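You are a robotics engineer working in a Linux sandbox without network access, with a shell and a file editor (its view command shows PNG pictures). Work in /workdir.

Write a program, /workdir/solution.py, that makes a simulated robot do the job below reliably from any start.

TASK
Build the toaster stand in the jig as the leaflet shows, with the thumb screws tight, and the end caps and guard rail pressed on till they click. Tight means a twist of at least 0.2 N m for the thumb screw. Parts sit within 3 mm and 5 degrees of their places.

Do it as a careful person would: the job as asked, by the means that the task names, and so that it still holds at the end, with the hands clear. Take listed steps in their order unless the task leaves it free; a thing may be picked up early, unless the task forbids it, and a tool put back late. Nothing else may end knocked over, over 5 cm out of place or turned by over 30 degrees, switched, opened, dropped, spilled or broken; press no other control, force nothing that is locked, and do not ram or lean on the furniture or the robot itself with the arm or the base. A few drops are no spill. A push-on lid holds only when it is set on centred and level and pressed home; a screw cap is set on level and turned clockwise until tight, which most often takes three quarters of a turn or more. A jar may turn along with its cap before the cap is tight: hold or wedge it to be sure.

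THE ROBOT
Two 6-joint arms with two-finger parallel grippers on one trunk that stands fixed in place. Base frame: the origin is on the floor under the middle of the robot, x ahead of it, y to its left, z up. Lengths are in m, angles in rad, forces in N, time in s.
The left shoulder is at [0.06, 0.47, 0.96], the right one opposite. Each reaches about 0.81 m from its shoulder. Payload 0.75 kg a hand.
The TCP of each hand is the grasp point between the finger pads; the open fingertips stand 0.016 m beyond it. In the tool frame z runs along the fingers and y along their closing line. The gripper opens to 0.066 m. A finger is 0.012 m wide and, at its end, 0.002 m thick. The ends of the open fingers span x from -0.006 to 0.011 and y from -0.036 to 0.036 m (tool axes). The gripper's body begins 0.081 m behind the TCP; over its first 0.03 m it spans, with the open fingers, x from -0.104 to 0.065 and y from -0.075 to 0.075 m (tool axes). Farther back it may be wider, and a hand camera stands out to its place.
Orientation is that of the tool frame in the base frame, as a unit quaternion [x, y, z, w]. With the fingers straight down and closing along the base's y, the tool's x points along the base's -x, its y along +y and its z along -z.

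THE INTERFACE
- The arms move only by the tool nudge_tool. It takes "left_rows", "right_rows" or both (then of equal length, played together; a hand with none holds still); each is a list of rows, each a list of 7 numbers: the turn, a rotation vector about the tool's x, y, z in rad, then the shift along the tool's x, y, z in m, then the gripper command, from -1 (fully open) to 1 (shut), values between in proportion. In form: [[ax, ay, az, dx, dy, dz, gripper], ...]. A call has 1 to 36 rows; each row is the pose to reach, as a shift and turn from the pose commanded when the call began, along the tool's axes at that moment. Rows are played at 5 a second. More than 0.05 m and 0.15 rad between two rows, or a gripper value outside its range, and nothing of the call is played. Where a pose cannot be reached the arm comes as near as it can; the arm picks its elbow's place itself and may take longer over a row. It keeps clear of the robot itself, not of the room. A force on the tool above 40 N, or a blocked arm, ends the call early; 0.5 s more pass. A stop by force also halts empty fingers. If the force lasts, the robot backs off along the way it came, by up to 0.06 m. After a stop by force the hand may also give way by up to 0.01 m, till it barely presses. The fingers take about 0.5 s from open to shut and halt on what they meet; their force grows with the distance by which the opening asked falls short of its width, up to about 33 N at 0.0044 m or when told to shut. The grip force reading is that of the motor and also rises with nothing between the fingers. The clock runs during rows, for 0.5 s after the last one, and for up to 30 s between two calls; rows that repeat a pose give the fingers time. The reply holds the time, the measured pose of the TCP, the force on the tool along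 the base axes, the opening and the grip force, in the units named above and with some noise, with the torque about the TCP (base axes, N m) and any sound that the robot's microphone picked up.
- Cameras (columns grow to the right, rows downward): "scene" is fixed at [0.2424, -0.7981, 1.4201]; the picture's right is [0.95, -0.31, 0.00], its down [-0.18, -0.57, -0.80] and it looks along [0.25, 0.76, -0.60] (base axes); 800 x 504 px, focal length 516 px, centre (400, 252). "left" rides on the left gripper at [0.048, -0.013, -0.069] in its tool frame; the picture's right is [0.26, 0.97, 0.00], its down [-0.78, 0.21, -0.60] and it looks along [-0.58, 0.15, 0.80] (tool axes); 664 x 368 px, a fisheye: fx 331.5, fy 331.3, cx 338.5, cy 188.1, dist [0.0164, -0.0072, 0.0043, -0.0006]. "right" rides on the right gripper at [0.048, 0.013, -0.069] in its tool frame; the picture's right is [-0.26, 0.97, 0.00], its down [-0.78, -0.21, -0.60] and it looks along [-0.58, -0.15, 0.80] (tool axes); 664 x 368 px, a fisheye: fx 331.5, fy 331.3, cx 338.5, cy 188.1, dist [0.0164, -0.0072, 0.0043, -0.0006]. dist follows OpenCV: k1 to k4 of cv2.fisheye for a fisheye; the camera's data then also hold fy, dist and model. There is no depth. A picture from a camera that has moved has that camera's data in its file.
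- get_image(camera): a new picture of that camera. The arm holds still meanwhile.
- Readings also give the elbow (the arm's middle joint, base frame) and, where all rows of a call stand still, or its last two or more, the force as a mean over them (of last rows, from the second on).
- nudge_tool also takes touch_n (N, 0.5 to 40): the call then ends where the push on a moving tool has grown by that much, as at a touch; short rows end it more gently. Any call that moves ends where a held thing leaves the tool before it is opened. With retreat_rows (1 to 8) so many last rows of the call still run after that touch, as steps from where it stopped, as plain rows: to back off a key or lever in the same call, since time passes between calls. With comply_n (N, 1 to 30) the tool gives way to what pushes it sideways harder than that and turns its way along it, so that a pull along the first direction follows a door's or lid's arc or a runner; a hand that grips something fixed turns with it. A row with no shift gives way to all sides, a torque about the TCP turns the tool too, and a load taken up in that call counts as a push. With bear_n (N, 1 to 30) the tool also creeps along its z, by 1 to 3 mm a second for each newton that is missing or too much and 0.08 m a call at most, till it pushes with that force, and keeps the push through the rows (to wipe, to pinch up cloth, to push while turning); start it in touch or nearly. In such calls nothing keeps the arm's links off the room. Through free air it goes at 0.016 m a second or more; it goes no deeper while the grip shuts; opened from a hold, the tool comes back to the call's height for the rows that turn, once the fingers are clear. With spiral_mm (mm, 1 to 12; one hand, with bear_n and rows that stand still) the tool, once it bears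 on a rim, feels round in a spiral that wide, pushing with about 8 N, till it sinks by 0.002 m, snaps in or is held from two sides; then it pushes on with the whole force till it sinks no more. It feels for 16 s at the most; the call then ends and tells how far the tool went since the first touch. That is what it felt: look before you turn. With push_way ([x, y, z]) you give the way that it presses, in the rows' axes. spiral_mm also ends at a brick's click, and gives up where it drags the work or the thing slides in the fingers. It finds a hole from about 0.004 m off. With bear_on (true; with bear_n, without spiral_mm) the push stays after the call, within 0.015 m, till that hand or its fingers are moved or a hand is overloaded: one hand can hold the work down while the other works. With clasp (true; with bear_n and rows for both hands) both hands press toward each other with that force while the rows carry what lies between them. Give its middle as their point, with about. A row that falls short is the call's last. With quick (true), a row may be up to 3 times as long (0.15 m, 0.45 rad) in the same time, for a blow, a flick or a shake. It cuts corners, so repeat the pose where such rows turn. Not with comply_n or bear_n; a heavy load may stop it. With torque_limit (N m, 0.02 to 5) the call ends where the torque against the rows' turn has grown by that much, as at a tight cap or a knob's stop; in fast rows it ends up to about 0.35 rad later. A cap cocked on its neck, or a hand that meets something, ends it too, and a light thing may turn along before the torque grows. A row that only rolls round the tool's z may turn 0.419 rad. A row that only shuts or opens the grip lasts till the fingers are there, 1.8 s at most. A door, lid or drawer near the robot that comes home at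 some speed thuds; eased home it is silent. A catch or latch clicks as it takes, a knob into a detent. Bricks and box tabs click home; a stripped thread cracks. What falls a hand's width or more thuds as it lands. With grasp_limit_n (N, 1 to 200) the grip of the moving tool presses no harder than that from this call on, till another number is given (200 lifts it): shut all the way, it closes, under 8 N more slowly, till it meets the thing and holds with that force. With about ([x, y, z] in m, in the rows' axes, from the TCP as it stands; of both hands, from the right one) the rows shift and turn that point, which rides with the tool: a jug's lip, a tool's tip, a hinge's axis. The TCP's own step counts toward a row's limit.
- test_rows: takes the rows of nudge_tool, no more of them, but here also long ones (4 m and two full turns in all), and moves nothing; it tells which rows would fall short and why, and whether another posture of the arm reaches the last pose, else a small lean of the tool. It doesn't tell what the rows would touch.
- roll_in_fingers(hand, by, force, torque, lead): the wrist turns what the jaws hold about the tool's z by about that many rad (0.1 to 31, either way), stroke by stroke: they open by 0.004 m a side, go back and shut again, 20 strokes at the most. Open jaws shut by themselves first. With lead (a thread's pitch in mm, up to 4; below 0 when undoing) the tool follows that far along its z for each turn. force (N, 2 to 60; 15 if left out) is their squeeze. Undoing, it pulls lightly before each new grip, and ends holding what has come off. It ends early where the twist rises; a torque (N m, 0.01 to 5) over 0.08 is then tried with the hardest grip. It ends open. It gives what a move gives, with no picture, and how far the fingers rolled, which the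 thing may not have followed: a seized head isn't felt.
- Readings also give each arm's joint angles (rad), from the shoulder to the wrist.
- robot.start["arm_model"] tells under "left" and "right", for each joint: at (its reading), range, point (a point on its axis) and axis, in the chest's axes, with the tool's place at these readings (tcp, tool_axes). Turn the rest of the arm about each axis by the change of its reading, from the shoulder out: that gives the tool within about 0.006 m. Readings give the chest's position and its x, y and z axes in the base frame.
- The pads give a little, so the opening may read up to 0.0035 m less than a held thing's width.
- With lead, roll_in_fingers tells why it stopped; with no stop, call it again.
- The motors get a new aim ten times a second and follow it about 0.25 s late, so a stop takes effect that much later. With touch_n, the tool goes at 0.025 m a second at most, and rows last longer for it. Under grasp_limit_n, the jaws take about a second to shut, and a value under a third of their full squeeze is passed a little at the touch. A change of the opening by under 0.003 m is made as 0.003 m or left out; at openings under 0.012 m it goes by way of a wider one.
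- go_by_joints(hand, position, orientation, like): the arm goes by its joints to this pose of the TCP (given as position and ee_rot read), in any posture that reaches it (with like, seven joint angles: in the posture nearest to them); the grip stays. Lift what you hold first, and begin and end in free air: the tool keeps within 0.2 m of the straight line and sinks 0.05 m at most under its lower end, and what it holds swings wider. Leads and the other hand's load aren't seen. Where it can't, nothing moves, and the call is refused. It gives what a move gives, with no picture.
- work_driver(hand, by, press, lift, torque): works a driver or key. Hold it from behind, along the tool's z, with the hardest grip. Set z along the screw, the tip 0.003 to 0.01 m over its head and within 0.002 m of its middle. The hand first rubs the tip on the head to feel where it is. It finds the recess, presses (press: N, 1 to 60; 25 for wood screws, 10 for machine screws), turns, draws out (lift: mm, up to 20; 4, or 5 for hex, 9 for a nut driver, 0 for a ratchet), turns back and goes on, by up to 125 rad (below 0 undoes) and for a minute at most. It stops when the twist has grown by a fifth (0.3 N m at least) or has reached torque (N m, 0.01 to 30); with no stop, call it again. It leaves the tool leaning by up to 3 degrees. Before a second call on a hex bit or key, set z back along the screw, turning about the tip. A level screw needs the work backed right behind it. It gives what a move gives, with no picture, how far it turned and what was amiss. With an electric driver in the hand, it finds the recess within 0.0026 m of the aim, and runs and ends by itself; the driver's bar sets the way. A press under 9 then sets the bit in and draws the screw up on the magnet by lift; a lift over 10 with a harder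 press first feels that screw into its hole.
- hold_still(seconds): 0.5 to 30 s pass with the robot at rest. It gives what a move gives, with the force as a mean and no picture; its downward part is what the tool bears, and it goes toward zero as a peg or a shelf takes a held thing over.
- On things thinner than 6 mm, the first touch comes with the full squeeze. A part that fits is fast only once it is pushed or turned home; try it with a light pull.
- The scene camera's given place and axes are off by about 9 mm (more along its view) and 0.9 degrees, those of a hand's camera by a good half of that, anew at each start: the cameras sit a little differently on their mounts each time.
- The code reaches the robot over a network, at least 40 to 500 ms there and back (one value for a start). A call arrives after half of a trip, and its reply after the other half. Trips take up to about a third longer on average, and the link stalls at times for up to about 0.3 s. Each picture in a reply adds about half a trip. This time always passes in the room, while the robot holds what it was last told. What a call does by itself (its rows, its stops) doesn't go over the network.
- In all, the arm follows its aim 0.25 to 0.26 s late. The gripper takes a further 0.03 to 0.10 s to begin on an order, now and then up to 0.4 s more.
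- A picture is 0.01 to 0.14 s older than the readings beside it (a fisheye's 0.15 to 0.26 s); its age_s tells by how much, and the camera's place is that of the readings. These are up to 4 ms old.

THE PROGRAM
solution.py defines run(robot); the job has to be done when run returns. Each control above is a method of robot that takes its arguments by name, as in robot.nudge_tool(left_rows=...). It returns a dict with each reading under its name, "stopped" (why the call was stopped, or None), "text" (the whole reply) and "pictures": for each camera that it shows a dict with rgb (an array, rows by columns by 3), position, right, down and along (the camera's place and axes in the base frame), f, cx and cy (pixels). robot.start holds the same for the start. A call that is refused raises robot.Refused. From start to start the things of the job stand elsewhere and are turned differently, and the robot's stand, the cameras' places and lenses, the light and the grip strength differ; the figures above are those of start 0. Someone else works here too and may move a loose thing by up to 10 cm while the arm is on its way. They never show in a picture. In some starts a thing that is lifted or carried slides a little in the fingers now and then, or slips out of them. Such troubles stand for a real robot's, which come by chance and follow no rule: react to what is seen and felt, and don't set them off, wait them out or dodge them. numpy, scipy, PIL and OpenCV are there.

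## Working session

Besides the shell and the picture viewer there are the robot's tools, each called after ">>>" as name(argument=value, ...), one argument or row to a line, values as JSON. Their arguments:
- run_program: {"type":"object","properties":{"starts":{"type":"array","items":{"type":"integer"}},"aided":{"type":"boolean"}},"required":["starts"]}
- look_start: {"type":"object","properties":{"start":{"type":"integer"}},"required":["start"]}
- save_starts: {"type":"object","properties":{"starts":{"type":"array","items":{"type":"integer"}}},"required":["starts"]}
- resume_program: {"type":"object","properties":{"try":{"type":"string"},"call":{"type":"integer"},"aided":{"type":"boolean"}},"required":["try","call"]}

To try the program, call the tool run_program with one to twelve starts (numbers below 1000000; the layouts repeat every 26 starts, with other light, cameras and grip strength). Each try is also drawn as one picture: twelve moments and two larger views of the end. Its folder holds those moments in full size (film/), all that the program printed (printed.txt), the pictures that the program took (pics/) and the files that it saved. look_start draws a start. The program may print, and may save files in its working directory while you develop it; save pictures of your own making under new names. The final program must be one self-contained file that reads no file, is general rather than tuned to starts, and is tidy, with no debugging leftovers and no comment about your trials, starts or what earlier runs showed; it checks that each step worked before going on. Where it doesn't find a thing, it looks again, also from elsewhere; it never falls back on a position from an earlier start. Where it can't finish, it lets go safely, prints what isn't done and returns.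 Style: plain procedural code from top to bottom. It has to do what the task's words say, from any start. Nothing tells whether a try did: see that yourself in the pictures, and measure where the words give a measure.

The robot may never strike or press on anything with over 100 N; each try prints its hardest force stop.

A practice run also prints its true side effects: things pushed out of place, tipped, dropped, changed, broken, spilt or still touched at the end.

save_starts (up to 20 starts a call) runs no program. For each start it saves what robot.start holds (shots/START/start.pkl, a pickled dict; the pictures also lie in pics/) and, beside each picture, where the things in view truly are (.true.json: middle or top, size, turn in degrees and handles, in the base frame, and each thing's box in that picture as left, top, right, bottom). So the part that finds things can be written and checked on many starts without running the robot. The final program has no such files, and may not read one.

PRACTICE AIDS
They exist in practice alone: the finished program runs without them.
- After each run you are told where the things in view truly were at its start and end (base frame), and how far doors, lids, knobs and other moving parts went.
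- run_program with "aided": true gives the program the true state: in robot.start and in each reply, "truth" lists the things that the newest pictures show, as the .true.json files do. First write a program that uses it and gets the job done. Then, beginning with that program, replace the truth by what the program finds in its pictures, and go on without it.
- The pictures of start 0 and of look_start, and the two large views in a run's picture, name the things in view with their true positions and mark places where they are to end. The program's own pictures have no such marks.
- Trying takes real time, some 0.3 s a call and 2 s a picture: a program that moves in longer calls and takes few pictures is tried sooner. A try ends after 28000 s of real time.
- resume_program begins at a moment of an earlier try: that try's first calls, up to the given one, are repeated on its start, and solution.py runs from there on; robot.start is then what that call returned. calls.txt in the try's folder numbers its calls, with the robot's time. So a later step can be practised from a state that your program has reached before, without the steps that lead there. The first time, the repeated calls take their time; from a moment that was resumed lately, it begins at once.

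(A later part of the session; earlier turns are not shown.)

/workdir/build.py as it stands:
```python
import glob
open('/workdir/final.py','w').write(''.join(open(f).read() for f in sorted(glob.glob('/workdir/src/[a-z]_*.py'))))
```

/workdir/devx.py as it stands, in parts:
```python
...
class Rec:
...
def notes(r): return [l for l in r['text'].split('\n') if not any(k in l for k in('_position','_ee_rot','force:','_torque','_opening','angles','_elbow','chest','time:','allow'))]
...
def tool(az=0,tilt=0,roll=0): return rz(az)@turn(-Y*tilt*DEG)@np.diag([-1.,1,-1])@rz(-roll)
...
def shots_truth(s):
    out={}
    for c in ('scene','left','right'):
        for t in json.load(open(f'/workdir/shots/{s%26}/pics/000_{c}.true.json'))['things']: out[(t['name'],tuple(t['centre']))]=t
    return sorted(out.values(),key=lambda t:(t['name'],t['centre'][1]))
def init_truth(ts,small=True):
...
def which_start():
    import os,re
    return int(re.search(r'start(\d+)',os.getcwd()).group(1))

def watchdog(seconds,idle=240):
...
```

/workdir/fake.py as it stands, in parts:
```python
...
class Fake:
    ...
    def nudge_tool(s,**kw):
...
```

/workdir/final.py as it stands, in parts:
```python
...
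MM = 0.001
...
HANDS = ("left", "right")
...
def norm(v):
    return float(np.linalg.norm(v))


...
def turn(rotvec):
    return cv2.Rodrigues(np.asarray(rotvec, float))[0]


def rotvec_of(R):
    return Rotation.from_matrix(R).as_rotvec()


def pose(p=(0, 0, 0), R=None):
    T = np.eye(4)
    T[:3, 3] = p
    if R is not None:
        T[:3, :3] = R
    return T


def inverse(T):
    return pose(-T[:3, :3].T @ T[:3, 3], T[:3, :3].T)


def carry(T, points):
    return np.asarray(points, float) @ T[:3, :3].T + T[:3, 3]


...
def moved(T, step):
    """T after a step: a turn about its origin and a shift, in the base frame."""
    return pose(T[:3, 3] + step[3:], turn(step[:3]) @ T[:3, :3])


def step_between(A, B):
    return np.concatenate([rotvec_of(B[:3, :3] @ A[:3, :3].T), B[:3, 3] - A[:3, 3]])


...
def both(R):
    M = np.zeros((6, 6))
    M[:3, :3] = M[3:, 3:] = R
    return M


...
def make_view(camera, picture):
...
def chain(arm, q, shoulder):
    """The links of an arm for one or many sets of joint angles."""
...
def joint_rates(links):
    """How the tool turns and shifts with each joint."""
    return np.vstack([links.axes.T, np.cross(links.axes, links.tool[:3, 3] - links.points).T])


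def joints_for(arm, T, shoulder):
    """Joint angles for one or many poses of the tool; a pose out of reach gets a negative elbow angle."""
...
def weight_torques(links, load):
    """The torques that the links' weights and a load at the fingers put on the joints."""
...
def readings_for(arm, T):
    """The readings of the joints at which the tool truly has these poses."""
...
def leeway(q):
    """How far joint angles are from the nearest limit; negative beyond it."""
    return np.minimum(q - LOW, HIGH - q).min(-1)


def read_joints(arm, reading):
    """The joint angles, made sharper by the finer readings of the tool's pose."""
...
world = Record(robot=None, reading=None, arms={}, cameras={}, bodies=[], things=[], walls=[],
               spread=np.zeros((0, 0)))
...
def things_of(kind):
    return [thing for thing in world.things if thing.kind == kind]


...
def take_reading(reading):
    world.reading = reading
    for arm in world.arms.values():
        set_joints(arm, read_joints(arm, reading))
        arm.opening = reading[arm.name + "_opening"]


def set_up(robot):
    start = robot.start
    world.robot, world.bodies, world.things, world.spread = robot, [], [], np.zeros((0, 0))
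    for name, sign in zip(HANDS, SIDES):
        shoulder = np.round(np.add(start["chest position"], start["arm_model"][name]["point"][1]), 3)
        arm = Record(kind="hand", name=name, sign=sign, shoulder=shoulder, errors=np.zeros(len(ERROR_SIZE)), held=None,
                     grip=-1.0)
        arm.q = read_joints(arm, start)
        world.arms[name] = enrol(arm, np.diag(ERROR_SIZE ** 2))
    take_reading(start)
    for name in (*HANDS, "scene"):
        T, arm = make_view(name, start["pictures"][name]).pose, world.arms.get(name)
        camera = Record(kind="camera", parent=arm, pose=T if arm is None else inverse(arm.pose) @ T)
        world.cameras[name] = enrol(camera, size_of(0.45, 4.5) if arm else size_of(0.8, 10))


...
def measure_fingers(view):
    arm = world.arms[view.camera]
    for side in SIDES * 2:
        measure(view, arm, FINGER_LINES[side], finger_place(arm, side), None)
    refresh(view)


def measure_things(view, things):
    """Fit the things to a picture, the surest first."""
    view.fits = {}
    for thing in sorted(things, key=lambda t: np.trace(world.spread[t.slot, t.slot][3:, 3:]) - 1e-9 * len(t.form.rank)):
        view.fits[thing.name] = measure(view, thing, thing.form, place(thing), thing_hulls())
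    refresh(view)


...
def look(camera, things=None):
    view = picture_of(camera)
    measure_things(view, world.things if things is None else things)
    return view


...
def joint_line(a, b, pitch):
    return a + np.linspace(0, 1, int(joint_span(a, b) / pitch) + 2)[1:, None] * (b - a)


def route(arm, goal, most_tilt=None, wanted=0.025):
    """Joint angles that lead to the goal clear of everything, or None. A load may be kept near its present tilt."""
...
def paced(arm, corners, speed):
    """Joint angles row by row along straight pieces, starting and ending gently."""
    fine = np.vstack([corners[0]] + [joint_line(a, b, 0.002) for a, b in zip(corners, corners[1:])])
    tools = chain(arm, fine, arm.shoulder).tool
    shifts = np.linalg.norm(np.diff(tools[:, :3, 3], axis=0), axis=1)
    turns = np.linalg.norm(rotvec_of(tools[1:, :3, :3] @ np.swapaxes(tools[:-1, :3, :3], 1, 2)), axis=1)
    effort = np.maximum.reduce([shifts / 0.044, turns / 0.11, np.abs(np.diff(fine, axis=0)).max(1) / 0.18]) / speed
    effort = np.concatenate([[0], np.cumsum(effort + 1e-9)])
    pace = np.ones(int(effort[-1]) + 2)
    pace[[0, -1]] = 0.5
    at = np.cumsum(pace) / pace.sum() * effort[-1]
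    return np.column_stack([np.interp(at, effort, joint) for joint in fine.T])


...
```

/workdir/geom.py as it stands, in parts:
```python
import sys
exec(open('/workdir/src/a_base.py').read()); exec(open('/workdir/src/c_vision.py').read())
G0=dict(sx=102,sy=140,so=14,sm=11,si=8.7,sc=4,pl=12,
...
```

View /workdir/v/c.png

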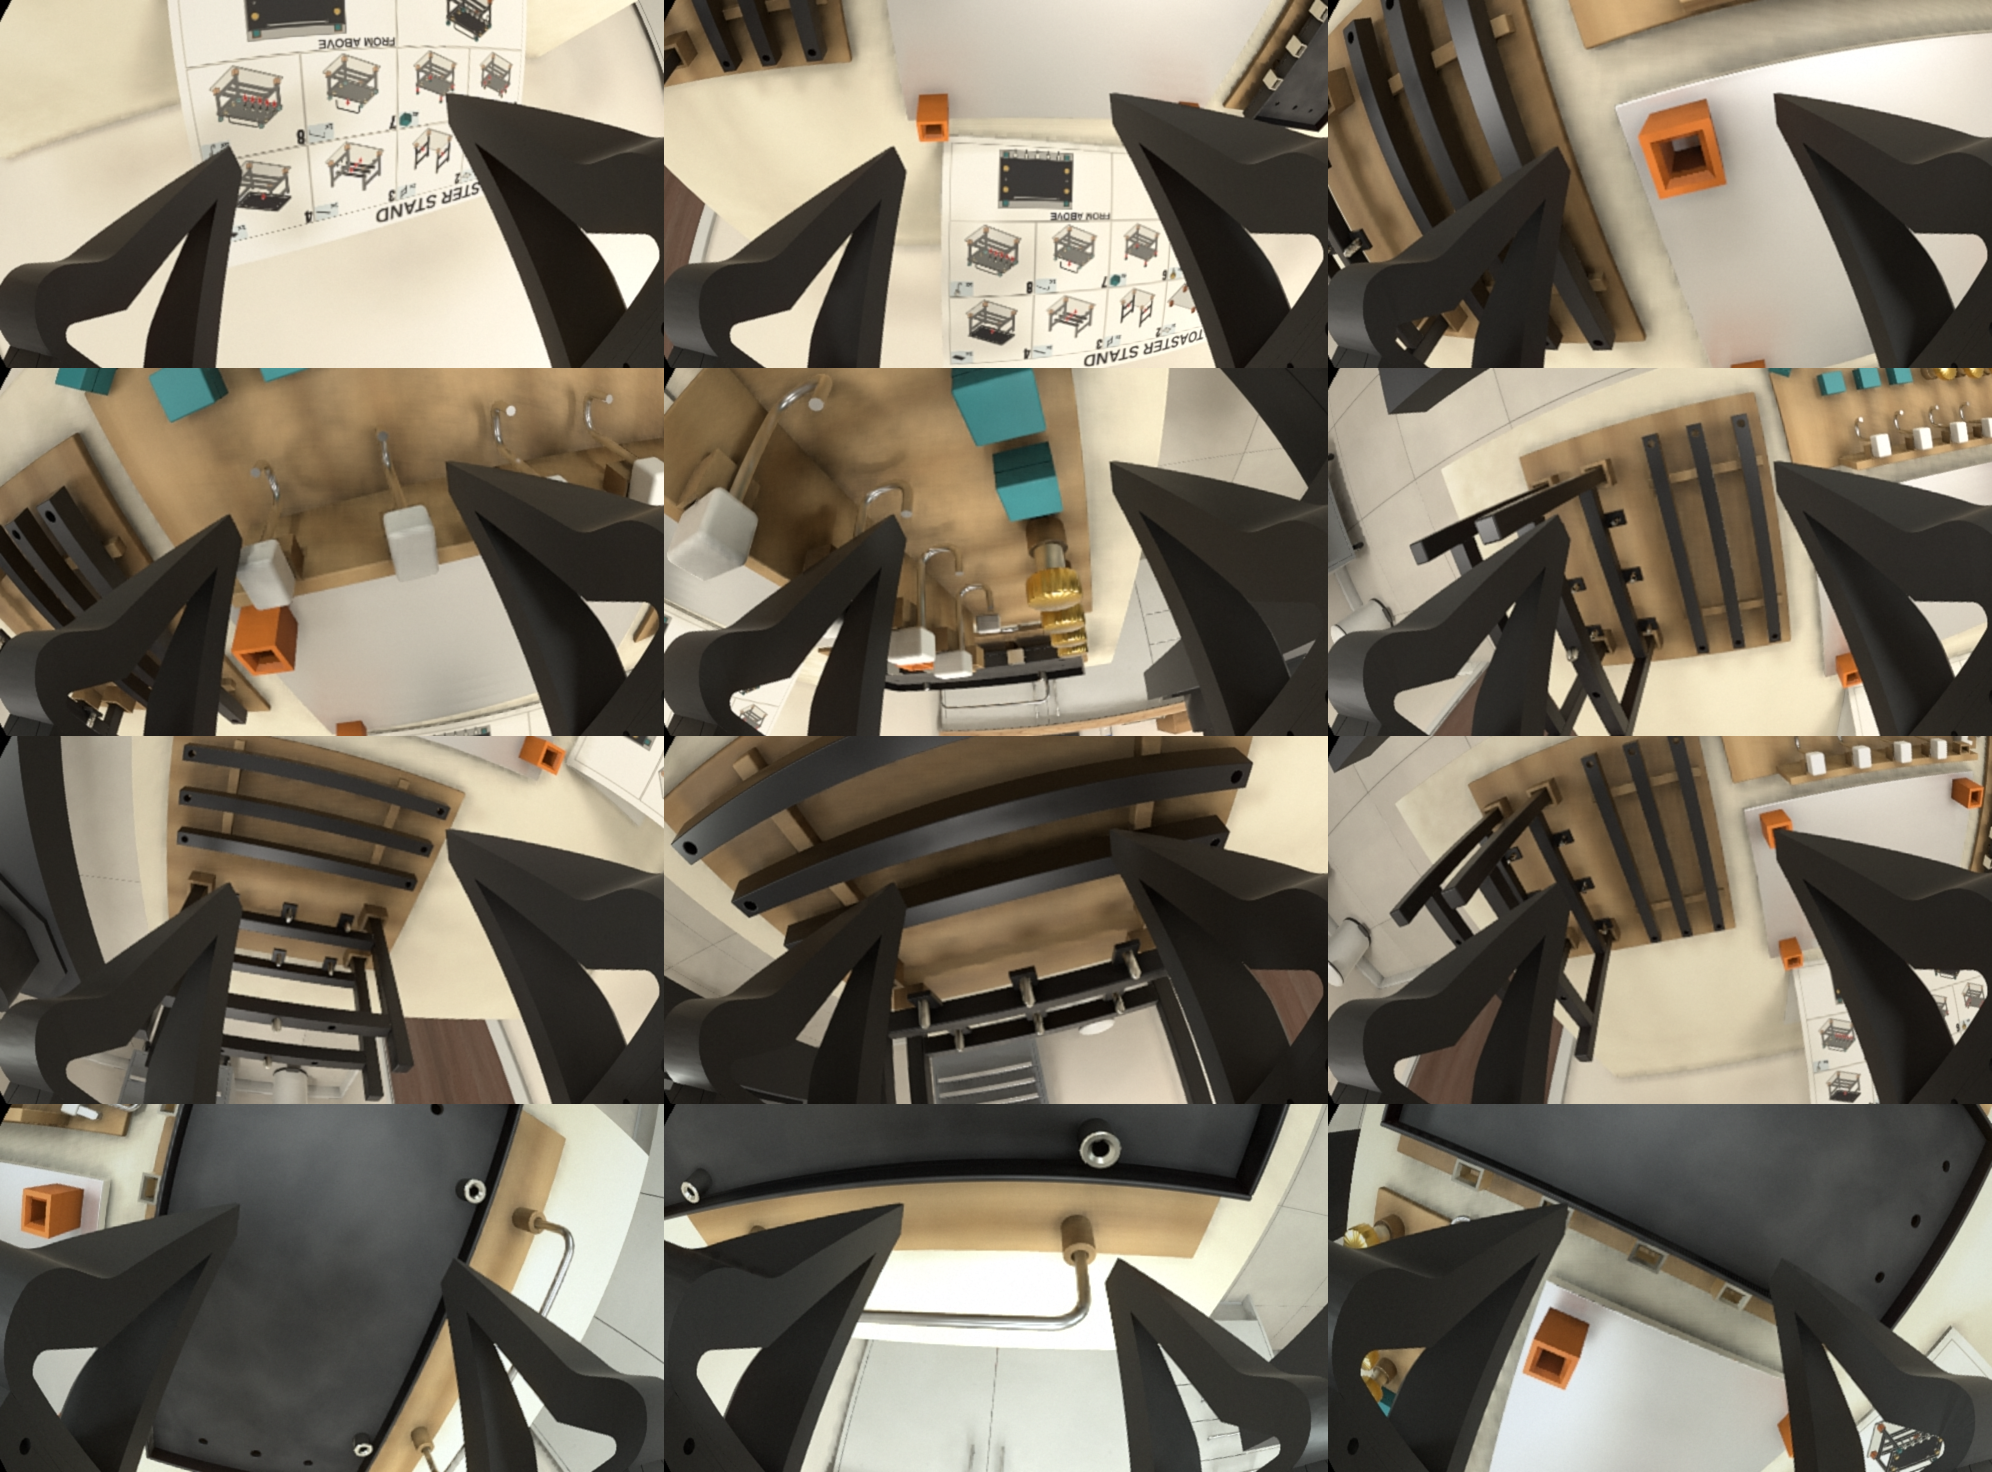

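```bash
cd /workdir; cat > t4.py <<'E'
exec(open('/workdir/final.py').read());exec(open('/workdir/devx.py').read())
from scipy.optimize import least_squares
np.set_printoptions(precision=2)
for s in (3,8,19):
  log=pickle.load(open(f'runs/008_start{s}/moves.pkl','rb'))
  for h in HANDS:
    arm=Record(sign=-1 if h=='left' else 1,shoulder=np.array([.06,.47*(1 if h=='left' else -1),.96]))
    ms=[m for m in log if m['h']==h]
    Ls=[chain(arm,m['q'],arm.shoulder) for m in ms]
    G=np.array([weight_torques(l,0) for l in Ls])
    W=np.array([np.r_[m['r'][h+'_wrist_torque'],m['r'].get(h+'_mean force',m['r'][h+'_force'])] for m in ms])
    tau=np.array([joint_rates(l).T@w for l,w in zip(Ls,W)])
    def res(x,full=False):
        D=pose(x[3:6]/1000,turn(x[:3]/1000))
        c=np.array([joints_for(arm,D@chain(arm,m['aims'][-1],arm.shoulder).tool,arm.shoulder) for m in ms])
        d=(np.array([m['q'] for m in ms])-c)*1000
        out=d-tau*x[6:12]-G*x[12:18]
        return (out,d) if full else np.r_[out.ravel(),x[12:18]/30]
    o=least_squares(res,np.zeros(18),loss='soft_l1')
    r,d=res(o.x,True);print(s,h,'D',o.x[:6],'C',o.x[6:12],'grav',o.x[12:18],'res',r.std(0),'tau',np.abs(tau).mean(0))
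print(np.hstack([tau,d,r]))
print(ms[3]['r']['text'])
E
python t4.py
```

```text
3 left D [-15.45 -10.28   0.44  10.62 -15.13   5.51] C [ 1.46  5.95  1.85  1.93 -0.22 17.26] grav [ 0.    1.66  1.89 19.91  7.6   0.  ] res [ 3.08 10.62  4.88  4.26  4.07  5.2 ] tau [0.58 1.12 2.15 0.23 1.6  0.05]
3 right D [ -1.61 -11.87  -0.62  13.4   -1.29  -1.49] C [-0.41  4.77  1.56  3.03  0.17 45.75] grav [-0.    1.84  2.74  6.29 -4.51  0.  ] res [ 2.72 10.77  5.87  3.38  4.17  4.19] tau [0.62 1.19 2.65 0.32 1.68 0.05]
8 left D [-13.81  -2.38   1.08   3.29 -14.97   4.52] C [ 1.22  4.68  2.    3.26  0.22 42.7 ] grav [-0.    0.72  2.1   1.11 12.03  0.  ] res [2.61 9.5  4.33 3.29 4.96 4.35] tau [0.42 1.01 2.66 0.22 1.66 0.05]
8 right D [  1.89 -10.22  -1.33  12.37   2.51  -0.63] C [ 1.15  4.71  2.29  4.94 -0.24 22.48] grav [ 0.    1.3   1.27  7.75 13.28  0.  ] res [ 2.72 10.46  5.32  3.29  5.06  5.36] tau [0.44 1.1  2.54 0.26 1.58 0.04]
19 left D [-12.49  -4.82   0.74   4.97 -13.14   4.37] C [-0.09  5.08  1.44  5.31  0.3  13.96] grav [-0.    1.1   0.62 11.21 17.9   0.  ] res [3.94 8.82 6.87 4.06 4.9  5.3 ] tau [0.56 1.48 2.44 0.29 1.43 0.06]
19 right D [  2.04 -13.01  -1.11  15.2    3.2   -0.19] C [ 0.63  4.46  1.64  7.06 -0.31  7.29] grav [-0.    0.38  2.79  2.17 15.11  0.  ] res [3.25 9.31 6.7  3.52 4.94 4.4 ] tau [0.38 1.04 2.18 0.22 1.49 0.04]
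[[  1.03  -0.22   2.04  -0.45   1.68  -0.04   0.45   5.42   8.3   -5.09   1.01  -1.33  -0.2    3.6   -5.51  -1.    -0.01  -1.02]
 [ -0.73   0.01  -2.18   0.22  -1.14   0.02  -0.41  -8.59   7.69  -7.75  13.08  12.51   0.05  -9.28   2.52  -8.83  11.55  12.36]
 [ -0.3    0.59   2.83   0.25   1.31   0.02  -8.9   -9.55  24.59   5.7  -10.3  -11.74  -8.71 -13.71   9.93   3.64 -10.91 -11.89]
 [  0.1    0.58   3.11  -0.03   1.94  -0.01   1.86  -1.51  14.07  -2.04  -1.92  -0.32   1.8   -6.2   -0.65  -1.81  -1.34  -0.24]
 [ -0.14   1.28   4.01   0.03   2.77  -0.01   1.51  -0.67  16.57   2.35   0.41   5.84   1.6   -9.26  -0.05   2.17   1.3    5.93]
 [  0.09   1.93   4.55  -0.04   3.44  -0.05  -6.55   6.66   7.06   5.12   1.88  -4.41  -6.61  -5.07 -10.7    5.44   1.4   -4.05]
 [ -0.69   0.44  -2.99   0.1   -2.67  -0.01  -5.49  22.77   3.1   -1.3   -3.16  -0.79  -5.06  18.35  -1.34  -1.73  -0.39  -0.74]
 [ -0.77   0.49  -3.14   0.15  -1.92  -0.01  -1.43  21.64  -1.53  -3.3    8.88   0.68  -0.94  17.29  -6.86  -4.03   3.66   0.79]
 [  1.5   -0.15   2.35  -0.9    1.47   0.04  -2.41  -4.96  27.93  -4.21  -5.38  -2.58  -3.35  -6.61  15.33   3.22  -0.84  -2.85]
 [  0.16  -1.81  -1.25  -0.07  -0.29  -0.04  -2.18  -2.78   6.18   4.36   7.89  -0.59  -2.28   3.04  -2.61   4.77   0.47  -0.32]
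 [  0.43   1.3    3.72  -0.19   2.62  -0.    -1.65   0.55  14.14  -1.34  -3.19  -0.45  -1.92  -7.99  -1.82   0.24  -1.92  -0.45]
 [ -0.47  -0.36  -4.14  -0.05  -3.24  -0.05  -2.26  20.93  10.2    3.42   3.89  -3.82  -1.96  19.88   6.6    3.96   0.73  -3.45]
 [ -0.76   0.38   2.54   0.25   2.25   0.03   1.82  -0.78  18.48   1.71  -1.71  -0.19   2.3   -5.63   4.09  -0.6   -2.61  -0.41]
 [  0.36   0.53  -3.6   -0.13  -2.72  -0.01   2.03  25.29   3.79  -1.     0.24   0.96   1.81  20.17   0.71  -0.21  -0.09   1.02]
 [ -0.07   2.51   0.82  -0.13  -0.86   0.03   2.53  23.69  23.95  -1.74 -14.5    0.33   2.57   9.83  12.64  -0.86 -14.57   0.09]
 [ -1.13   2.38   4.3    0.13   4.22  -0.03   4.34   7.71   0.7   -0.5    7.99  -0.52   5.05  -6.4  -16.46  -1.84   8.58  -0.32]
 [ -0.16   0.62  -2.49   0.2   -1.18  -0.01   0.25  21.67  -4.75  -7.     6.1    2.31   0.35  17.18  -9.43  -8.16   2.08   2.37]
 [  0.     0.76   2.91   0.13   2.02  -0.02  -0.03  -2.96  19.75   3.36 -10.38  -6.3   -0.04  -9.27   5.74   2.4   -6.46  -6.15]
 [  0.02   1.94   0.25  -0.11  -0.91  -0.01  -3.43  25.47  14.59  -0.28   2.94  -4.64  -3.44  13.81   3.93   0.57   0.99  -4.54]
 [ -0.16  -0.06  -3.37  -0.03  -2.13  -0.    -5.12  19.1    1.14   3.99   5.85  -3.59  -5.02  17.45  -3.59   4.33   3.57  -3.56]
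 [ -0.78   0.65   3.43   0.44   2.5    0.06  -3.18  -2.27  14.83   3.82   4.94  -0.58  -2.69  -7.58  -1.62   0.19   1.82  -1.05]
 [ -0.67  -0.12   1.78  -0.03   1.24  -0.03  -1.26  -1.04  10.81  -0.66   3.49   1.11  -0.83  -2.9   -2.93  -1.01   0.04   1.36]
 [ -0.2   -0.93  -0.05  -0.21   0.37  -0.09  -0.62  -2.46   6.33  -4.37   3.73   1.51  -0.5   -0.71  -4.39  -3.43   0.06   2.18]
 [ -0.24  -1.56  -1.    -0.35  -0.11  -0.03  -3.06  -5.27   8.17   2.5   -0.2    3.09  -2.91  -0.71  -0.96   4.41  -3.97   3.33]
 [ -0.3    0.08   1.11   0.17   1.01   0.03   1.31  -0.96  12.17  -2.37   3.52  -0.02   1.5   -3.72  -0.44  -4.1    0.12  -0.27]
 [ -0.55   0.53   1.76   0.17   1.31   0.01   4.99   3.54  13.49  -3.77   5.9    7.72   5.34  -1.23  -0.19  -5.55   2.57   7.61]
 [ -0.12   1.38   2.06   0.23   1.13  -0.04   0.9    6.98  14.64   3.86   2.63  -4.62   0.97  -1.61   0.44   1.68  -0.86  -4.3 ]
 [ -0.03   1.81   2.05   0.41   0.85   0.03   1.66  10.46  16.83   8.46   2.66  -1.95   1.67  -0.05   2.64   5.01  -0.97  -2.18]
 [  0.19   2.14   1.9    0.55   0.44   0.08   4.28  14.92  16.66   4.88   4.98   0.61   4.16   2.94   2.71   0.48   1.18   0.05]
 [  0.49   2.04   0.01   0.33  -0.82   0.09   4.58  17.29  20.57   5.01   2.58   5.02   4.28   5.75   9.7    2.11  -1.67   4.37]
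 [  0.28   2.61   0.83   0.36  -0.3    0.05   4.95  19.97  23.     3.77   2.19   8.32   4.77   5.88  10.78   0.66  -1.95   7.97]
 [ -0.16   1.18   0.5    0.03  -0.27  -0.02   4.27  12.08  13.94  -6.32  -0.24   4.76   4.37   4.41   2.27  -7.06  -4.33   4.88]
 [  0.38  -0.61  -2.49  -0.39  -1.51  -0.05   1.55   4.05  16.59  -2.92  -5.05   2.18   1.31   4.38   9.85  -0.73  -9.43   2.51]
 [ -0.05  -1.18  -0.82  -0.3   -0.31  -0.1   -1.14  -3.61   9.22  -1.77  -5.58  -3.47  -1.1   -0.74  -0.25  -0.21  -9.53  -2.73]
 [ -0.38  -1.13  -0.21  -0.28   0.22  -0.07  -2.22  -2.01   5.3   -0.3    3.19   0.24  -1.98   0.6   -5.1    1.15  -0.34   0.71]
 [ -0.14  -1.91  -1.39  -0.4   -0.39  -0.06   1.22  -5.07  13.49  -2.79  -4.83   6.22   1.3    1.04   5.07  -0.45  -8.37   6.65]
 [  0.13  -0.28  -2.53  -0.04  -1.74  -0.02  -0.63  11.21  -2.66  -0.26  -2.55   3.61  -0.72  11.46  -8.78  -0.04  -4.89   3.77]]
time: 21.3
left_position: [0.3284, 0.4243, 1.0982]
left_ee_rot: [0.0, 0.996, -0.007, 0.084]
left_force: [3.2, -0.1, 1.5]
left_mean force: [4.11, -0.59, 1.73]
left_wrist_torque: [-0.03, 0.1, 0.02]
left_opening: 0.066
left_finger_force: 0.0
left_joint angles: [0.182, -0.389, 0.0, 1.843, -0.016, 1.522, 0.18]
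left_elbow: [0.002, 0.4809, 1.26]
right_position: [0.4211, -0.3101, 0.9602]
right_ee_rot: [-0.69, 0.724, -0.004, 0.0]
right_force: [-8.6, -3.7, -0.6]
right_mean force: [-8.62, -3.58, -1.28]
right_wrist_torque: [-0.11, 0.03, 0.01]
right_opening: 0.066
right_finger_force: 0.0
right_joint angles: [0.421, 0.162, 0.0, 1.702, -0.007, 1.276, -1.1]
right_elbow: [0.158, -0.4259, 1.2461]
right joints allow a turn about the tool's z of: [4.014, -1.92]
chest position: [-0.0, 0.0001, 0.96]
chest axes: [[1.0, 0.0, 0.0], [0.0, 1.0, 0.0], [0.0, 0.0, 1.0]]
```

```bash
cd /workdir; cat > t4.py <<'E'
exec(open('/workdir/final.py').read());exec(open('/workdir/devx.py').read())
from scipy.optimize import least_squares
np.set_printoptions(precision=2)
for s in (3,8,19):
  log=pickle.load(open(f'runs/008_start{s}/moves.pkl','rb'))
  for h in HANDS:
    arm=Record(sign=-1 if h=='left' else 1,shoulder=np.array([.06,.47*(1 if h=='left' else -1),.96]))
    ms=[m for m in log if m['h']==h]
    Ls=[chain(arm,m['q'],arm.shoulder) for m in ms]
    G=np.array([weight_torques(l,0) for l in Ls])
    W=np.array([np.r_[m['r'][h+'_wrist_torque'],m['r'].get(h+'_mean force',m['r'][h+'_force'])] for m in ms])
    Js=[joint_rates(l) for l in Ls]
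    for mode in ('pinv','full','three'):
        def res(x,full=False):
            D=pose(x[3:6]/1000,turn(x[:3]/1000))
            c=np.array([joints_for(arm,D@chain(arm,m['aims'][-1],arm.shoulder).tool,arm.shoulder) for m in ms])
            d=(np.array([m['q'] for m in ms])-c)
            tau=d*x[6:12]-G*x[12:18]
            if mode=='pinv': F=np.array([np.linalg.pinv(J[3:].T)@t for J,t in zip(Js,tau)])
            elif mode=='full': F=np.array([np.linalg.solve(J.T,t)[3:] for J,t in zip(Js,tau)])
            else: F=np.array([np.linalg.solve(J[3:,:3].T,t[:3]) for J,t in zip(Js,tau)])
            out=F-W[:,3:]
            return (out,d,tau) if full else np.r_[out.ravel(),x[12:18]/3,(x[6:12]-[43,265,227,10,37,10])/200,x[:6]/30]
        o=least_squares(res,np.r_[np.zeros(6),43,265,227,10,37,10,np.zeros(6)],loss='soft_l1')
        r,d,tau=res(o.x,True);print(s,h,mode,'D',o.x[:6],'K',o.x[6:12],'grav',o.x[12:18],'res',r.std(0),W[:,3:].std(0))
print(np.hstack([W,np.array([J.T@w for J,w in zip(Js,W)])]))
E
python t4.py
```

```text
3 left pinv D [-31.83  -6.19   4.58   9.44 -36.39  13.5 ] K [107.14 150.61 247.34  29.53 160.45  10.  ] grav [-0.    0.11  1.59  7.06  5.43  0.  ] res [3.2  2.97 2.18] [6.96 7.98 2.83]
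3 left full D [-25.71 -15.81   0.05  15.27 -25.96   8.43] K [  42.65  140.79   71.18   23.19 -127.27  -16.9 ] grav [-0.    0.37  0.12 -0.85 -2.74  0.  ] res [2.42 2.33 1.74] [6.96 7.98 2.83]
3 left three D [-26.19   0.14   0.38   0.48 -28.67   8.74] K [ 66.93 131.46 104.69  10.    37.    10.  ] grav [ 0.   -0.01  0.42  0.    0.    0.  ] res [3.23 3.11 3.08] [6.96 7.98 2.83]
3 right pinv D [-11.87 -41.05  -6.29  48.07  -9.56  -7.12] K [ 74.81 124.   396.06  70.84 242.96  10.  ] grav [-0.    0.47  2.49  0.7   7.63  0.  ] res [3.23 3.24 2.6 ] [8.53 7.01 3.62]
3 right full D [  6.93 -24.84   5.44  23.51   7.13   0.99] K [  28.58  139.48  128.48   -4.83 -203.89   -7.63] grav [-0.    0.38  0.21 -2.37 -2.4   0.  ] res [4.76 2.42 2.36] [8.53 7.01 3.62]
3 right three D [  2.63 -17.52  -1.69  22.36   3.54  -3.39] K [ 62.17  93.61 177.19  10.    37.    10.  ] grav [ 0.   -0.04  0.57  0.    0.    0.  ] res [4.04 4.27 3.25] [8.53 7.01 3.62]
8 left pinv D [  1.02 -11.82   9.98  20.96  -0.26  -1.16] K [ 32.11 142.64 321.4   -4.4   85.17  10.  ] grav [ 0.   -0.17  2.07 -1.53  4.16  0.  ] res [3.37 2.6  2.24] [8.75 6.39 2.89]
8 left full D [-18.05 -13.25  -2.7   13.46 -18.38   7.69] K [ 21.08 144.34 145.58 -29.05 -68.57   1.28] grav [ 0.    0.11  0.48 -1.72 -1.18  0.  ] res [3.02 2.05 1.43] [8.75 6.39 2.89]
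8 left three D [16.04 -1.7  20.04 14.59 13.78 -8.37] K [ 13.82 119.14 210.58  10.    37.    10.  ] grav [ 0.   -0.46  1.12  0.    0.    0.  ] res [3.47 2.57 2.44] [8.75 6.39 2.89]
8 right pinv D [  6.28 -11.51  -1.44  14.74   7.91   2.74] K [ 77.98 127.9  386.2   57.38 133.82  10.  ] grav [-0.    0.21  1.37 -0.26  6.39  0.  ] res [4.15 2.53 2.49] [8.86 4.99 2.98]
8 right full D [13.06 -4.71  7.31  1.92 13.83  5.2 ] K [  15.7   138.89  141.19   -2.67 -112.84    2.94] grav [ 0.    0.24  0.2   0.18 -1.3   0.  ] res [5.63 2.85 2.6 ] [8.86 4.99 2.98]
8 right three D [ 8.26 -1.97  5.51  1.44  8.95  1.04] K [ 32.89  78.34 208.94  10.    37.    10.  ] grav [-0.   -0.05  0.14  0.    0.    0.  ] res [5.71 2.68 3.08] [8.86 4.99 2.98]
19 left pinv D [-15.06 -14.73   5.76  22.41 -23.57   9.6 ] K [ 85.21 130.27 243.37 360.1  160.83  10.  ] grav [-0.   -0.05  2.97  5.4   3.06  0.  ] res [3.62 2.48 2.11] [7.98 6.4  3.6 ]
19 left full D [-21.93 -15.18  10.63  20.33 -23.7   10.86] K [  17.04  148.37  109.55   16.02 -128.16  -13.06] grav [-0.    0.17  0.04 -4.79 -0.94  0.  ] res [4.   2.26 2.12] [7.98 6.4  3.6 ]
19 left three D [-6.09 -6.96 -7.4   5.99 -8.41  3.33] K [ -4.29 120.32 146.03  10.    37.    10.  ] grav [-0.   -0.17  0.91  0.    0.    0.  ] res [4.53 2.87 3.03] [7.98 6.4  3.6 ]
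19 right pinv D [ -0.7  -23.58  -6.43  30.76   2.92   1.81] K [-51.54 102.91 229.25 -43.16 130.64  10.  ] grav [0.   0.22 1.5  2.58 5.99 0.  ] res [6.33 2.97 2.54] [8.27 4.84 2.85]
19 right full D [  2.79 -19.97  11.51  16.69   2.92   2.98] K [   9.71  163.01   71.76 -155.79   -5.15   -5.62] grav [ 0.    0.27  0.39  0.5  -0.25  0.  ] res [3.92 2.17 1.68] [8.27 4.84 2.85]
19 right three D [ -4.76 -26.3    8.98  26.08  -4.27  -1.58] K [ -0.41 120.04  90.4   10.    37.    10.  ] grav [-0.    0.06  0.54  0.    0.    0.  ] res [5.01 2.45 3.78] [8.27 4.84 2.85]
[[ -0.16  -0.11  -0.11  -9.72   0.41  -0.87   1.03  -0.22   2.04  -0.45   1.68  -0.04]
 [  0.21   0.13   0.12   6.3   -4.31  -0.78  -0.73   0.01  -2.18   0.22  -1.14   0.02]
 [  0.27  -0.07   0.04  -4.46  -6.11  -3.63  -0.3    0.59   2.83   0.25   1.31   0.02]
 [ -0.11   0.03   0.01  -8.62  -3.58  -1.28   0.1    0.58   3.11  -0.03   1.94  -0.01]
 [  0.    -0.3    0.01 -14.49   4.8   -4.32  -0.14   1.28   4.01   0.03   2.77  -0.01]
 [ -0.08  -0.28   0.04 -17.69   3.69  -5.22   0.09   1.93   4.55  -0.04   3.44  -0.05]
 [  0.09  -0.2   -0.07  13.46   0.6    0.77  -0.69   0.44  -2.99   0.1   -2.67  -0.01]
 [ -0.02   0.22   0.11  12.3    2.76   0.24  -0.77   0.49  -3.14   0.15  -1.92  -0.01]
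 [ -0.26   0.04  -0.15  -7.71   6.18  -1.     1.5   -0.15   2.35  -0.9    1.47   0.04]
 [ -0.12   0.11  -0.04  -0.76   0.1    3.59   0.16  -1.81  -1.25  -0.07  -0.29  -0.04]
 [  0.07  -0.23  -0.03 -11.64  -8.65  -5.86   0.43   1.3    3.72  -0.19   2.62  -0.  ]
 [ -0.12   0.23   0.06  16.99  -0.12   3.65  -0.47  -0.36  -4.14  -0.05  -3.24  -0.05]
 [ -0.17   0.19  -0.13  -6.34  -8.07   0.49  -0.76   0.38   2.54   0.25   2.25   0.03]
 [ -0.24   0.14  -0.02  11.1    9.81  -3.62   0.36   0.53  -3.6   -0.13  -2.72  -0.01]
 [ -0.05  -0.29  -0.03   2.76   0.56  -5.8   -0.07   2.51   0.82  -0.13  -0.86   0.03]
 [  0.25  -0.11   0.11 -14.3  -17.12  -3.38  -1.13   2.38   4.3    0.13   4.22  -0.03]
 [ -0.01   0.26   0.12   8.82   4.51  -2.42  -0.16   0.62  -2.49   0.2   -1.18  -0.01]
 [  0.09   0.02  -0.01 -10.78  -1.86  -0.87   0.     0.76   2.91   0.13   2.02  -0.02]
 [ -0.05  -0.16  -0.01   4.28   1.28  -3.33   0.02   1.94   0.25  -0.11  -0.91  -0.01]
 [ -0.24   0.21   0.01  10.9    4.39   2.93  -0.16  -0.06  -3.37  -0.03  -2.13  -0.  ]
 [ -0.07   0.25  -0.13  -8.86  -6.87  -3.03  -0.78   0.65   3.43   0.44   2.5    0.06]
 [  0.08  -0.28   0.1   -5.54  -5.18  -1.74  -0.67  -0.12   1.78  -0.03   1.24  -0.03]
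 [ -0.09  -0.04   0.05  -1.86  -1.73   1.41  -0.2   -0.93  -0.05  -0.21   0.37  -0.09]
 [ -0.03  -0.08   0.02  -0.29  -0.78   2.87  -0.24  -1.56  -1.    -0.35  -0.11  -0.03]
 [ -0.11   0.26  -0.12  -3.07  -2.34  -0.33  -0.3    0.08   1.11   0.17   1.01   0.03]
 [ -0.13   0.23  -0.11  -3.79  -3.36  -1.47  -0.55   0.53   1.76   0.17   1.31   0.01]
 [ -0.22   0.12  -0.1   -3.19  -2.    -2.96  -0.12   1.38   2.06   0.23   1.13  -0.04]
 [ -0.03   0.11  -0.06  -2.23  -1.29  -3.83  -0.03   1.81   2.05   0.41   0.85   0.03]
 [  0.16  -0.01   0.02  -1.23  -0.36  -4.63   0.19   2.14   1.9    0.55   0.44   0.08]
 [  0.07   0.11  -0.06   4.57   3.98  -2.71   0.49   2.04   0.01   0.33  -0.82   0.09]
 [ -0.08   0.23  -0.12   3.64   3.06  -3.69   0.28   2.61   0.83   0.36  -0.3    0.05]
 [  0.12  -0.21   0.11   1.48   0.29  -2.49  -0.16   1.18   0.5    0.03  -0.27  -0.02]
 [ -0.15   0.06  -0.05   6.37   4.9    3.02   0.38  -0.61  -2.49  -0.39  -1.51  -0.05]
 [  0.08  -0.25   0.18  -0.17  -0.63   1.75  -0.05  -1.18  -0.82  -0.3   -0.31  -0.1 ]
 [  0.03  -0.17   0.1   -1.61  -2.13   1.48  -0.38  -1.13  -0.21  -0.28   0.22  -0.07]
 [  0.09  -0.23   0.13   0.02  -0.61   3.28  -0.14  -1.91  -1.39  -0.4   -0.39  -0.06]
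 [ -0.01  -0.27   0.02   6.65   1.66   3.53   0.13  -0.28  -2.53  -0.04  -1.74  -0.02]]
```

```bash
cd /workdir; cat > src/g_move.py <<'E'


# ---------------------------------------------------------------- moving
# A joint sags under weight and trails its aim by a band of friction; the aims allow for both.

SAG = np.array([0, 2.4, 2.5, 12, 4, 0]) * 1e-3
SOFTNESS = np.array([10, 5, 6, 30, 15, 30]) * 1e-3
BAND, BAND_PER_WEIGHT = np.array([2, 4.5, 6, 2.5, 3, 2.8]) * 1e-3, np.array([0, 1.2, 0, 0, 0, 0]) * 1e-3


def grip_for(opening):
    return float(np.clip(1 - opening / 0.033, -1, 1))


def torques_from(links, force, point):
    return (np.cross(point[..., None, :] - links.points, force[..., None, :]) * links.axes).sum(-1)


def sag_and_band(arm, q):
    links = chain(arm, q, arm.shoulder)
    own = weight_torques(links, 0.0)
    load = 0 * own
    if arm.held:
        middle = (links.tool @ arm.held.pose @ np.append(arm.held.form.corners.mean(0), 1))[..., :3]
        load = torques_from(links, -9.81 * arm.held.mass * Z, middle)
    return SAG * own + SOFTNESS * load, BAND + BAND_PER_WEIGHT * np.abs(own + load)


def aims_for(arm, path):
    sags, bands = sag_and_band(arm, np.vstack([arm.q, path]))
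    lead, before, aims = np.clip(arm.aim + sags[0] - arm.q, -bands[0], bands[0]), arm.q, []
    for q, sag, band in zip(path, sags[1:], bands[1:]):
        lead, before = np.clip(lead + 25 * (q - before), -band, band), q
        aims.append(q - sag + lead)
    return np.array(aims)


def paced(arm, corners, speed=1.0):
    """Joint angles row by row along straight pieces, starting and ending gently."""
    fine = np.vstack([corners[0]] + [joint_line(a, b, 0.002) for a, b in zip(corners, corners[1:])])
    tools = chain(arm, fine, arm.shoulder).tool
    shifts = np.linalg.norm(np.diff(tools[:, :3, 3], axis=0), axis=1)
    turns = np.linalg.norm(rotvec_of(tools[1:, :3, :3] @ np.swapaxes(tools[:-1, :3, :3], 1, 2)), axis=1)
    effort = np.maximum.reduce([shifts / 0.04, turns / 0.11, np.abs(np.diff(fine, axis=0)).max(1) / 0.18]) / speed
    effort = np.concatenate([[0], np.cumsum(effort + 1e-9)])
    pace = np.ones(int(effort[-1]) + 2)
    pace[[0, -1]] = 0.5
    at = np.cumsum(pace) / pace.sum() * effort[-1]
    return np.column_stack([np.interp(at, effort, joint) for joint in fine.T])


def rows_to(arm, aims, grip):
    """Rows for the first aims that fit into one call, and the aims that are left; long steps are halved."""
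    aims = np.vstack([arm.aim, aims])
    for _ in range(6):
        tools = chain(arm, aims, arm.shoulder).tool
        steps = inverse(tools[:-1]) @ tools[1:]
        long = (np.linalg.norm(steps[:, :3, 3], axis=1) > 0.048) | (np.linalg.norm(rotvec_of(steps[:, :3, :3]), axis=1) > 0.135)
        if not long.any():
            break
        at = np.nonzero(long)[0]
        aims = np.insert(aims, at + 1, (aims[at] + aims[at + 1]) / 2, 0)
    local = inverse(tools[0]) @ tools[1:37]
    rows = np.column_stack([rotvec_of(local[:, :3, :3]), local[:, :3, 3], np.full(len(local), grip)])
    rows = rows[np.cumsum(np.linalg.norm(rows[:, :3], axis=1) > 2.2) == 0]
    return rows, aims[1:len(rows) + 1], aims[len(rows) + 1:]


def play(arm, aims, free=True, **options):
    """Send the aims. After a move through free air, where the joints came to rest shows what the aim truly is."""
    for _ in range(20):
        rows, sent, aims = rows_to(arm, aims, arm.grip)
        expected = arm.q
        for aim, sag, band in zip(sent, *sag_and_band(arm, sent)):
            expected = np.clip(expected, aim + sag - band, aim + sag + band)
        reply = world.robot.nudge_tool(**{arm.name + "_rows": rows.tolist()}, **options)
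        take_reading(reply)
        arm.aim, arm.miss = sent[-1], arm.q - expected
        if reply["stopped"]:
            arm.aim = arm.q.copy()
            break
        if not len(aims):
            if free:
                arm.aim = arm.aim + 0.6 * arm.miss
            break
    return reply


def follow(arm, path, **options):
    aims = aims_for(arm, np.array(path))
    return play(arm, np.vstack([aims, aims[-1]]), **options)


def straight(A, B, pitch=0.004):
    """Poses on the straight way from one to another."""
    step = step_between(A, B)
    count = int(max(norm(step[3:]), 0.15 * norm(step[:3])) / pitch) + 1
    return np.array([moved(A, step * (k + 1) / count) for k in range(count)])


def glide(arm, T, speed=0.4, **options):
    path = readings_for(arm, straight(arm.pose, T))
    return follow(arm, paced(arm, [arm.q, *path], speed), **options)


def travel(arm, q, speed=1.0, **limits):
    corners = route(arm, q, **limits)
    return corners is not None and not follow(arm, paced(arm, [arm.q, *corners], speed))["stopped"]
E
python - <<'E'
import re
p='/workdir/src/a_base.py';s=open(p).read()
s=s.replace('''def inverse(T):
    return pose(-T[:3, :3].T @ T[:3, 3], T[:3, :3].T)
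''','''def inverse(T):
    return np.linalg.inv(T)
''');open(p,'w').write(s)
p='/workdir/src/e_world.py';s=open(p).read()
s=s.replace('''        arm.q = read_joints(arm, start)
''','''        arm.q = arm.aim = read_joints(arm, start)
''');open(p,'w').write(s)
E
cat > solution.py <<'E'
exec(open('/workdir/final.py').read());exec(open('/workdir/devx.py').read())
def run(robot):
    watchdog(900);robot=Rec(robot);set_up(robot);init_truth(shots_truth(which_start()))
    out=open('log.txt','w');P=lambda *a:print(*a,file=out,flush=True)
    np.set_printoptions(precision=1)
    L,R=world.arms['left'],world.arms['right'];log=[]
    park=lambda a:travel(a,readings_for(a,pose((.33,-.42*a.sign,1.1),tool(0,10))))
    for h in HANDS:
        v=make_view(h,robot.start['pictures'][h]);measure_fingers(v);measure_things(v,world.things)
    park(L);jig=things_of('jig')[0].pose;a=R
    for tgt,az,tilt in (((-.1,-.1,.2),30,10),((-.05,-.2,.25),0,20),((-.15,0,.2),50,0),((-.05,-.1,.15),60,30)):
        travel(a,readings_for(a,pose(carry(jig,tgt),tool(az,tilt,170*(az==0)))));P('miss',a.miss*1000);look('right')
    a.grip=1.0
    def rec(tag,r):
        F=np.array(r.get('right_mean force',r['right_force']));tip=carry(a.pose,[(0,0,.016),(.0094,0,.016),(-.006,0,.016)])
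        log.append(dict(tag=tag,q=a.q.copy(),aim=a.aim.copy(),miss=a.miss.copy(),F=F,M=r['right_wrist_torque'],pose=a.pose.copy()))
        P(tag,'tip',(tip[0,:2]-jig[:2,3])*1000,(tip[:,2]-.752)*1000,'miss',a.miss*1000,'F',F,'M',np.array(r['right_wrist_torque'])*10,r['stopped'],notes(r))
    for az,tilt,roll in ((35,0,0),(35,40,0),(35,30,90),(0,45,0)):
        Rt=tool(az,tilt,roll);at=lambda z:pose(carry(jig,(-.05,-.06,.012+z))-Rt[:,2]*.016,Rt)
        q=readings_for(a,at(.04));P('----',az,tilt,roll,leeway(q),q)
        if leeway(q)<.02 or not travel(a,q): continue
        look('right')
        for z in (30,22,16,12,9,6,4,2,0,-2,-4,-7,-10,-14,-18):
            path=readings_for(a,at(z*MM))
            if z>=9: r=follow(a,[path]*2)
            else:
                if z==6: lead=a.aim-readings_for(a,at(9*MM))
                r=play(a,np.array([path+lead]*3),free=False)
            rec(f'z{z}',r)
            if r['stopped']: break
        look('right')
        r=follow(a,paced(a,[a.q,readings_for(a,at(.03))],.3));rec('up',r)
        for k in range(3): r=play(a,np.array([a.aim]*2),free=False);rec('same',r)
        if roll==0 and az==35:
            r=glide(a,at(-.02),.1,touch_n=6);rec('touch',r)
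            r=play(a,np.array([a.aim]*2),free=False);rec('same',r)
            r=play(a,paced(a,[a.aim,readings_for(a,at(.03))],.3));rec('up',r)
            r=glide(a,at(.004),.1);rec('near',r)
            r=play(a,np.array([a.aim]*10),free=False,bear_n=15);rec('bear',r)
            r=play(a,np.array([a.aim]*2),free=False);rec('same',r)
            r=play(a,paced(a,[a.aim,readings_for(a,at(.03))],.3));rec('up',r)
            r=glide(a,at(.04));rec('up2',r)
    pickle.dump(log,open('press.pkl','wb'))
E
python build.py; time python fake.py 1; tail -5 /tmp/fake_start1/log.txt
```

```text
calls 74
z-18 tip [-47.6 -58.6] [-15.8 -22.5 -11.5] miss [ 0.  -0.3 -2.  -0.6 -0.4  1.1] F [ 0.5 -0.1 -0.3] M [-0.2 -0.5  0.3] None ['']
up tip [-50.2 -58.3] [42.7 36.  47. ] miss [  2.8 -27.1   6.9   5.5   6.3  -6.7] F [ 0.5 -0.1 -0.3] M [-0.2 -0.5  0.3] None ['']
same tip [-50.2 -58.3] [42.7 36.  47. ] miss [0. 0. 0. 0. 0. 0.] F [ 0.5 -0.1 -0.3] M [-0.2 -0.5  0.3] None ['']
same tip [-50.2 -58.3] [42.7 36.  47. ] miss [0. 0. 0. 0. 0. 0.] F [ 0.5 -0.1 -0.3] M [-0.2 -0.5  0.3] None ['']
same tip [-50.2 -58.3] [42.7 36.  47. ] miss [0. 0. 0. 0. 0. 0.] F [ 0.5 -0.1 -0.3] M [-0.2 -0.5  0.3] None ['']
real	0m2.488s
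user	0m3.485s
sys	0m0.188s
```

>>> run_program(
  starts=[1,14],
)

```text
start 1: the program ran to its end; ended at 111 s after 79 calls; force stops 1, the hardest at 40 N; side effects: none; picture: runs/009_start1/film.png
truly, at the start (base frame, m): assembly jig middle [0.553, -0.04, 0.764], turned -90.0 degrees; side frame middle [0.468, -0.41, 0.851], turned 90.0 degrees; side frame middle [0.468, -0.475, 0.851], turned 90.0 degrees; cross brace middle [0.447, -0.261, 0.764], turned 179.0 degrees; cross brace middle [0.468, -0.312, 0.764], turned 0.0 degrees; cross brace middle [0.468, -0.356, 0.764], turned 0.0 degrees; steel shelf middle [0.473, 0.272, 0.77], turned 0.0 degrees; utensil hook middle [0.354, 0.006, 0.754], turned -161.0 degrees; utensil hook middle [0.4, 0.119, 0.749], turned -179.0 degrees; utensil hook middle [0.376, -0.194, 0.754], turned -64.0 degrees; utensil hook middle [0.344, 0.071, 0.754], turned -98.0 degrees; utensil hook middle [0.352, -0.13, 0.754], turned 75.0 degrees; guard rail middle [0.473, 0.415, 0.781], turned 0.0 degrees; thumb screw middle [0.311, 0.113, 0.77], turned -90.0 degrees; end cap middle [0.311, -0.072, 0.758], turned -90.0 degrees; thumb screw middle [0.311, 0.067, 0.77], turned -90.0 degrees
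truly, at the end (base frame, m): assembly jig middle [0.553, -0.04, 0.764], turned -90.0 degrees; side frame middle [0.468, -0.41, 0.851], turned 90.0 degrees; side frame middle [0.468, -0.475, 0.851], turned 90.0 degrees; cross brace middle [0.447, -0.261, 0.764], turned 179.0 degrees; cross brace middle [0.468, -0.312, 0.764], turned 0.0 degrees; cross brace middle [0.468, -0.356, 0.764], turned 0.0 degrees; steel shelf middle [0.473, 0.272, 0.77], turned 0.0 degrees; utensil hook middle [0.356, 0.012, 0.754], turned -165.0 degrees; utensil hook middle [0.401, 0.12, 0.749], turned 180.0 degrees; utensil hook middle [0.376, -0.193, 0.754], turned -64.0 degrees; utensil hook middle [0.346, 0.072, 0.754], turned -97.0 degrees; utensil hook middle [0.354, -0.129, 0.754], turned 74.0 degrees; guard rail middle [0.473, 0.415, 0.781], turned 0.0 degrees; thumb screw middle [0.312, 0.114, 0.77], turned -91.0 degrees; end cap middle [0.314, -0.071, 0.758], turned -90.0 degrees; thumb screw middle [0.312, 0.068, 0.77], turned -91.0 degrees

start 14: the program ran to its end; ended at 99 s after 71 calls; force stops 3, the hardest at 42 N; side effects: ts screw1 is still touched; picture: runs/009_start14/film.png
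truly, at the start (base frame, m): assembly jig middle [0.553, -0.14, 0.764], turned -90.0 degrees; side frame middle [0.444, -0.508, 0.851], turned 92.0 degrees; side frame middle [0.445, -0.573, 0.851], turned 92.0 degrees; cross brace middle [0.349, -0.355, 0.764], turned 178.0 degrees; cross brace middle [0.441, -0.41, 0.764], turned 2.0 degrees; cross brace middle [0.442, -0.454, 0.764], turned 2.0 degrees; steel shelf middle [0.464, 0.167, 0.77], turned 2.0 degrees; utensil hook middle [0.363, -0.039, 0.784], turned -89.0 degrees; utensil hook middle [0.364, -0.089, 0.784], turned -89.0 degrees; utensil hook middle [0.365, -0.139, 0.784], turned -89.0 degrees; utensil hook middle [0.358, -0.288, 0.754], turned 93.0 degrees; utensil hook middle [0.366, -0.239, 0.784], turned -89.0 degrees; guard rail middle [0.46, 0.31, 0.781], turned 2.0 degrees; thumb screw middle [0.305, 0.013, 0.77], turned -89.0 degrees; end cap middle [0.308, -0.172, 0.758], turned -89.0 degrees; thumb screw middle [0.274, -0.041, 0.754], turned 162.0 degrees
truly, at the end (base frame, m): assembly jig middle [0.553, -0.14, 0.764], turned -90.0 degrees; side frame middle [0.444, -0.508, 0.851], turned 92.0 degrees; side frame middle [0.445, -0.573, 0.851], turned 92.0 degrees; cross brace middle [0.349, -0.355, 0.764], turned 178.0 degrees; cross brace middle [0.441, -0.41, 0.764], turned 2.0 degrees; cross brace middle [0.442, -0.454, 0.764], turned 2.0 degrees; steel shelf middle [0.464, 0.167, 0.77], turned 2.0 degrees; utensil hook middle [0.363, -0.039, 0.784], turned -89.0 degrees; utensil hook middle [0.364, -0.089, 0.784], turned -89.0 degrees; utensil hook middle [0.365, -0.139, 0.784], turned -89.0 degrees; utensil hook middle [0.36, -0.289, 0.754], turned 92.0 degrees; utensil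 hook middle [0.366, -0.239, 0.784], turned -89.0 degrees; guard rail middle [0.46, 0.31, 0.781], turned 2.0 degrees; thumb screw middle [0.306, 0.013, 0.77], turned -89.0 degrees; end cap middle [0.31, -0.172, 0.758], turned -89.0 degrees; thumb screw middle [0.133, 0.029, 0.152], turned 68.0 degrees
```

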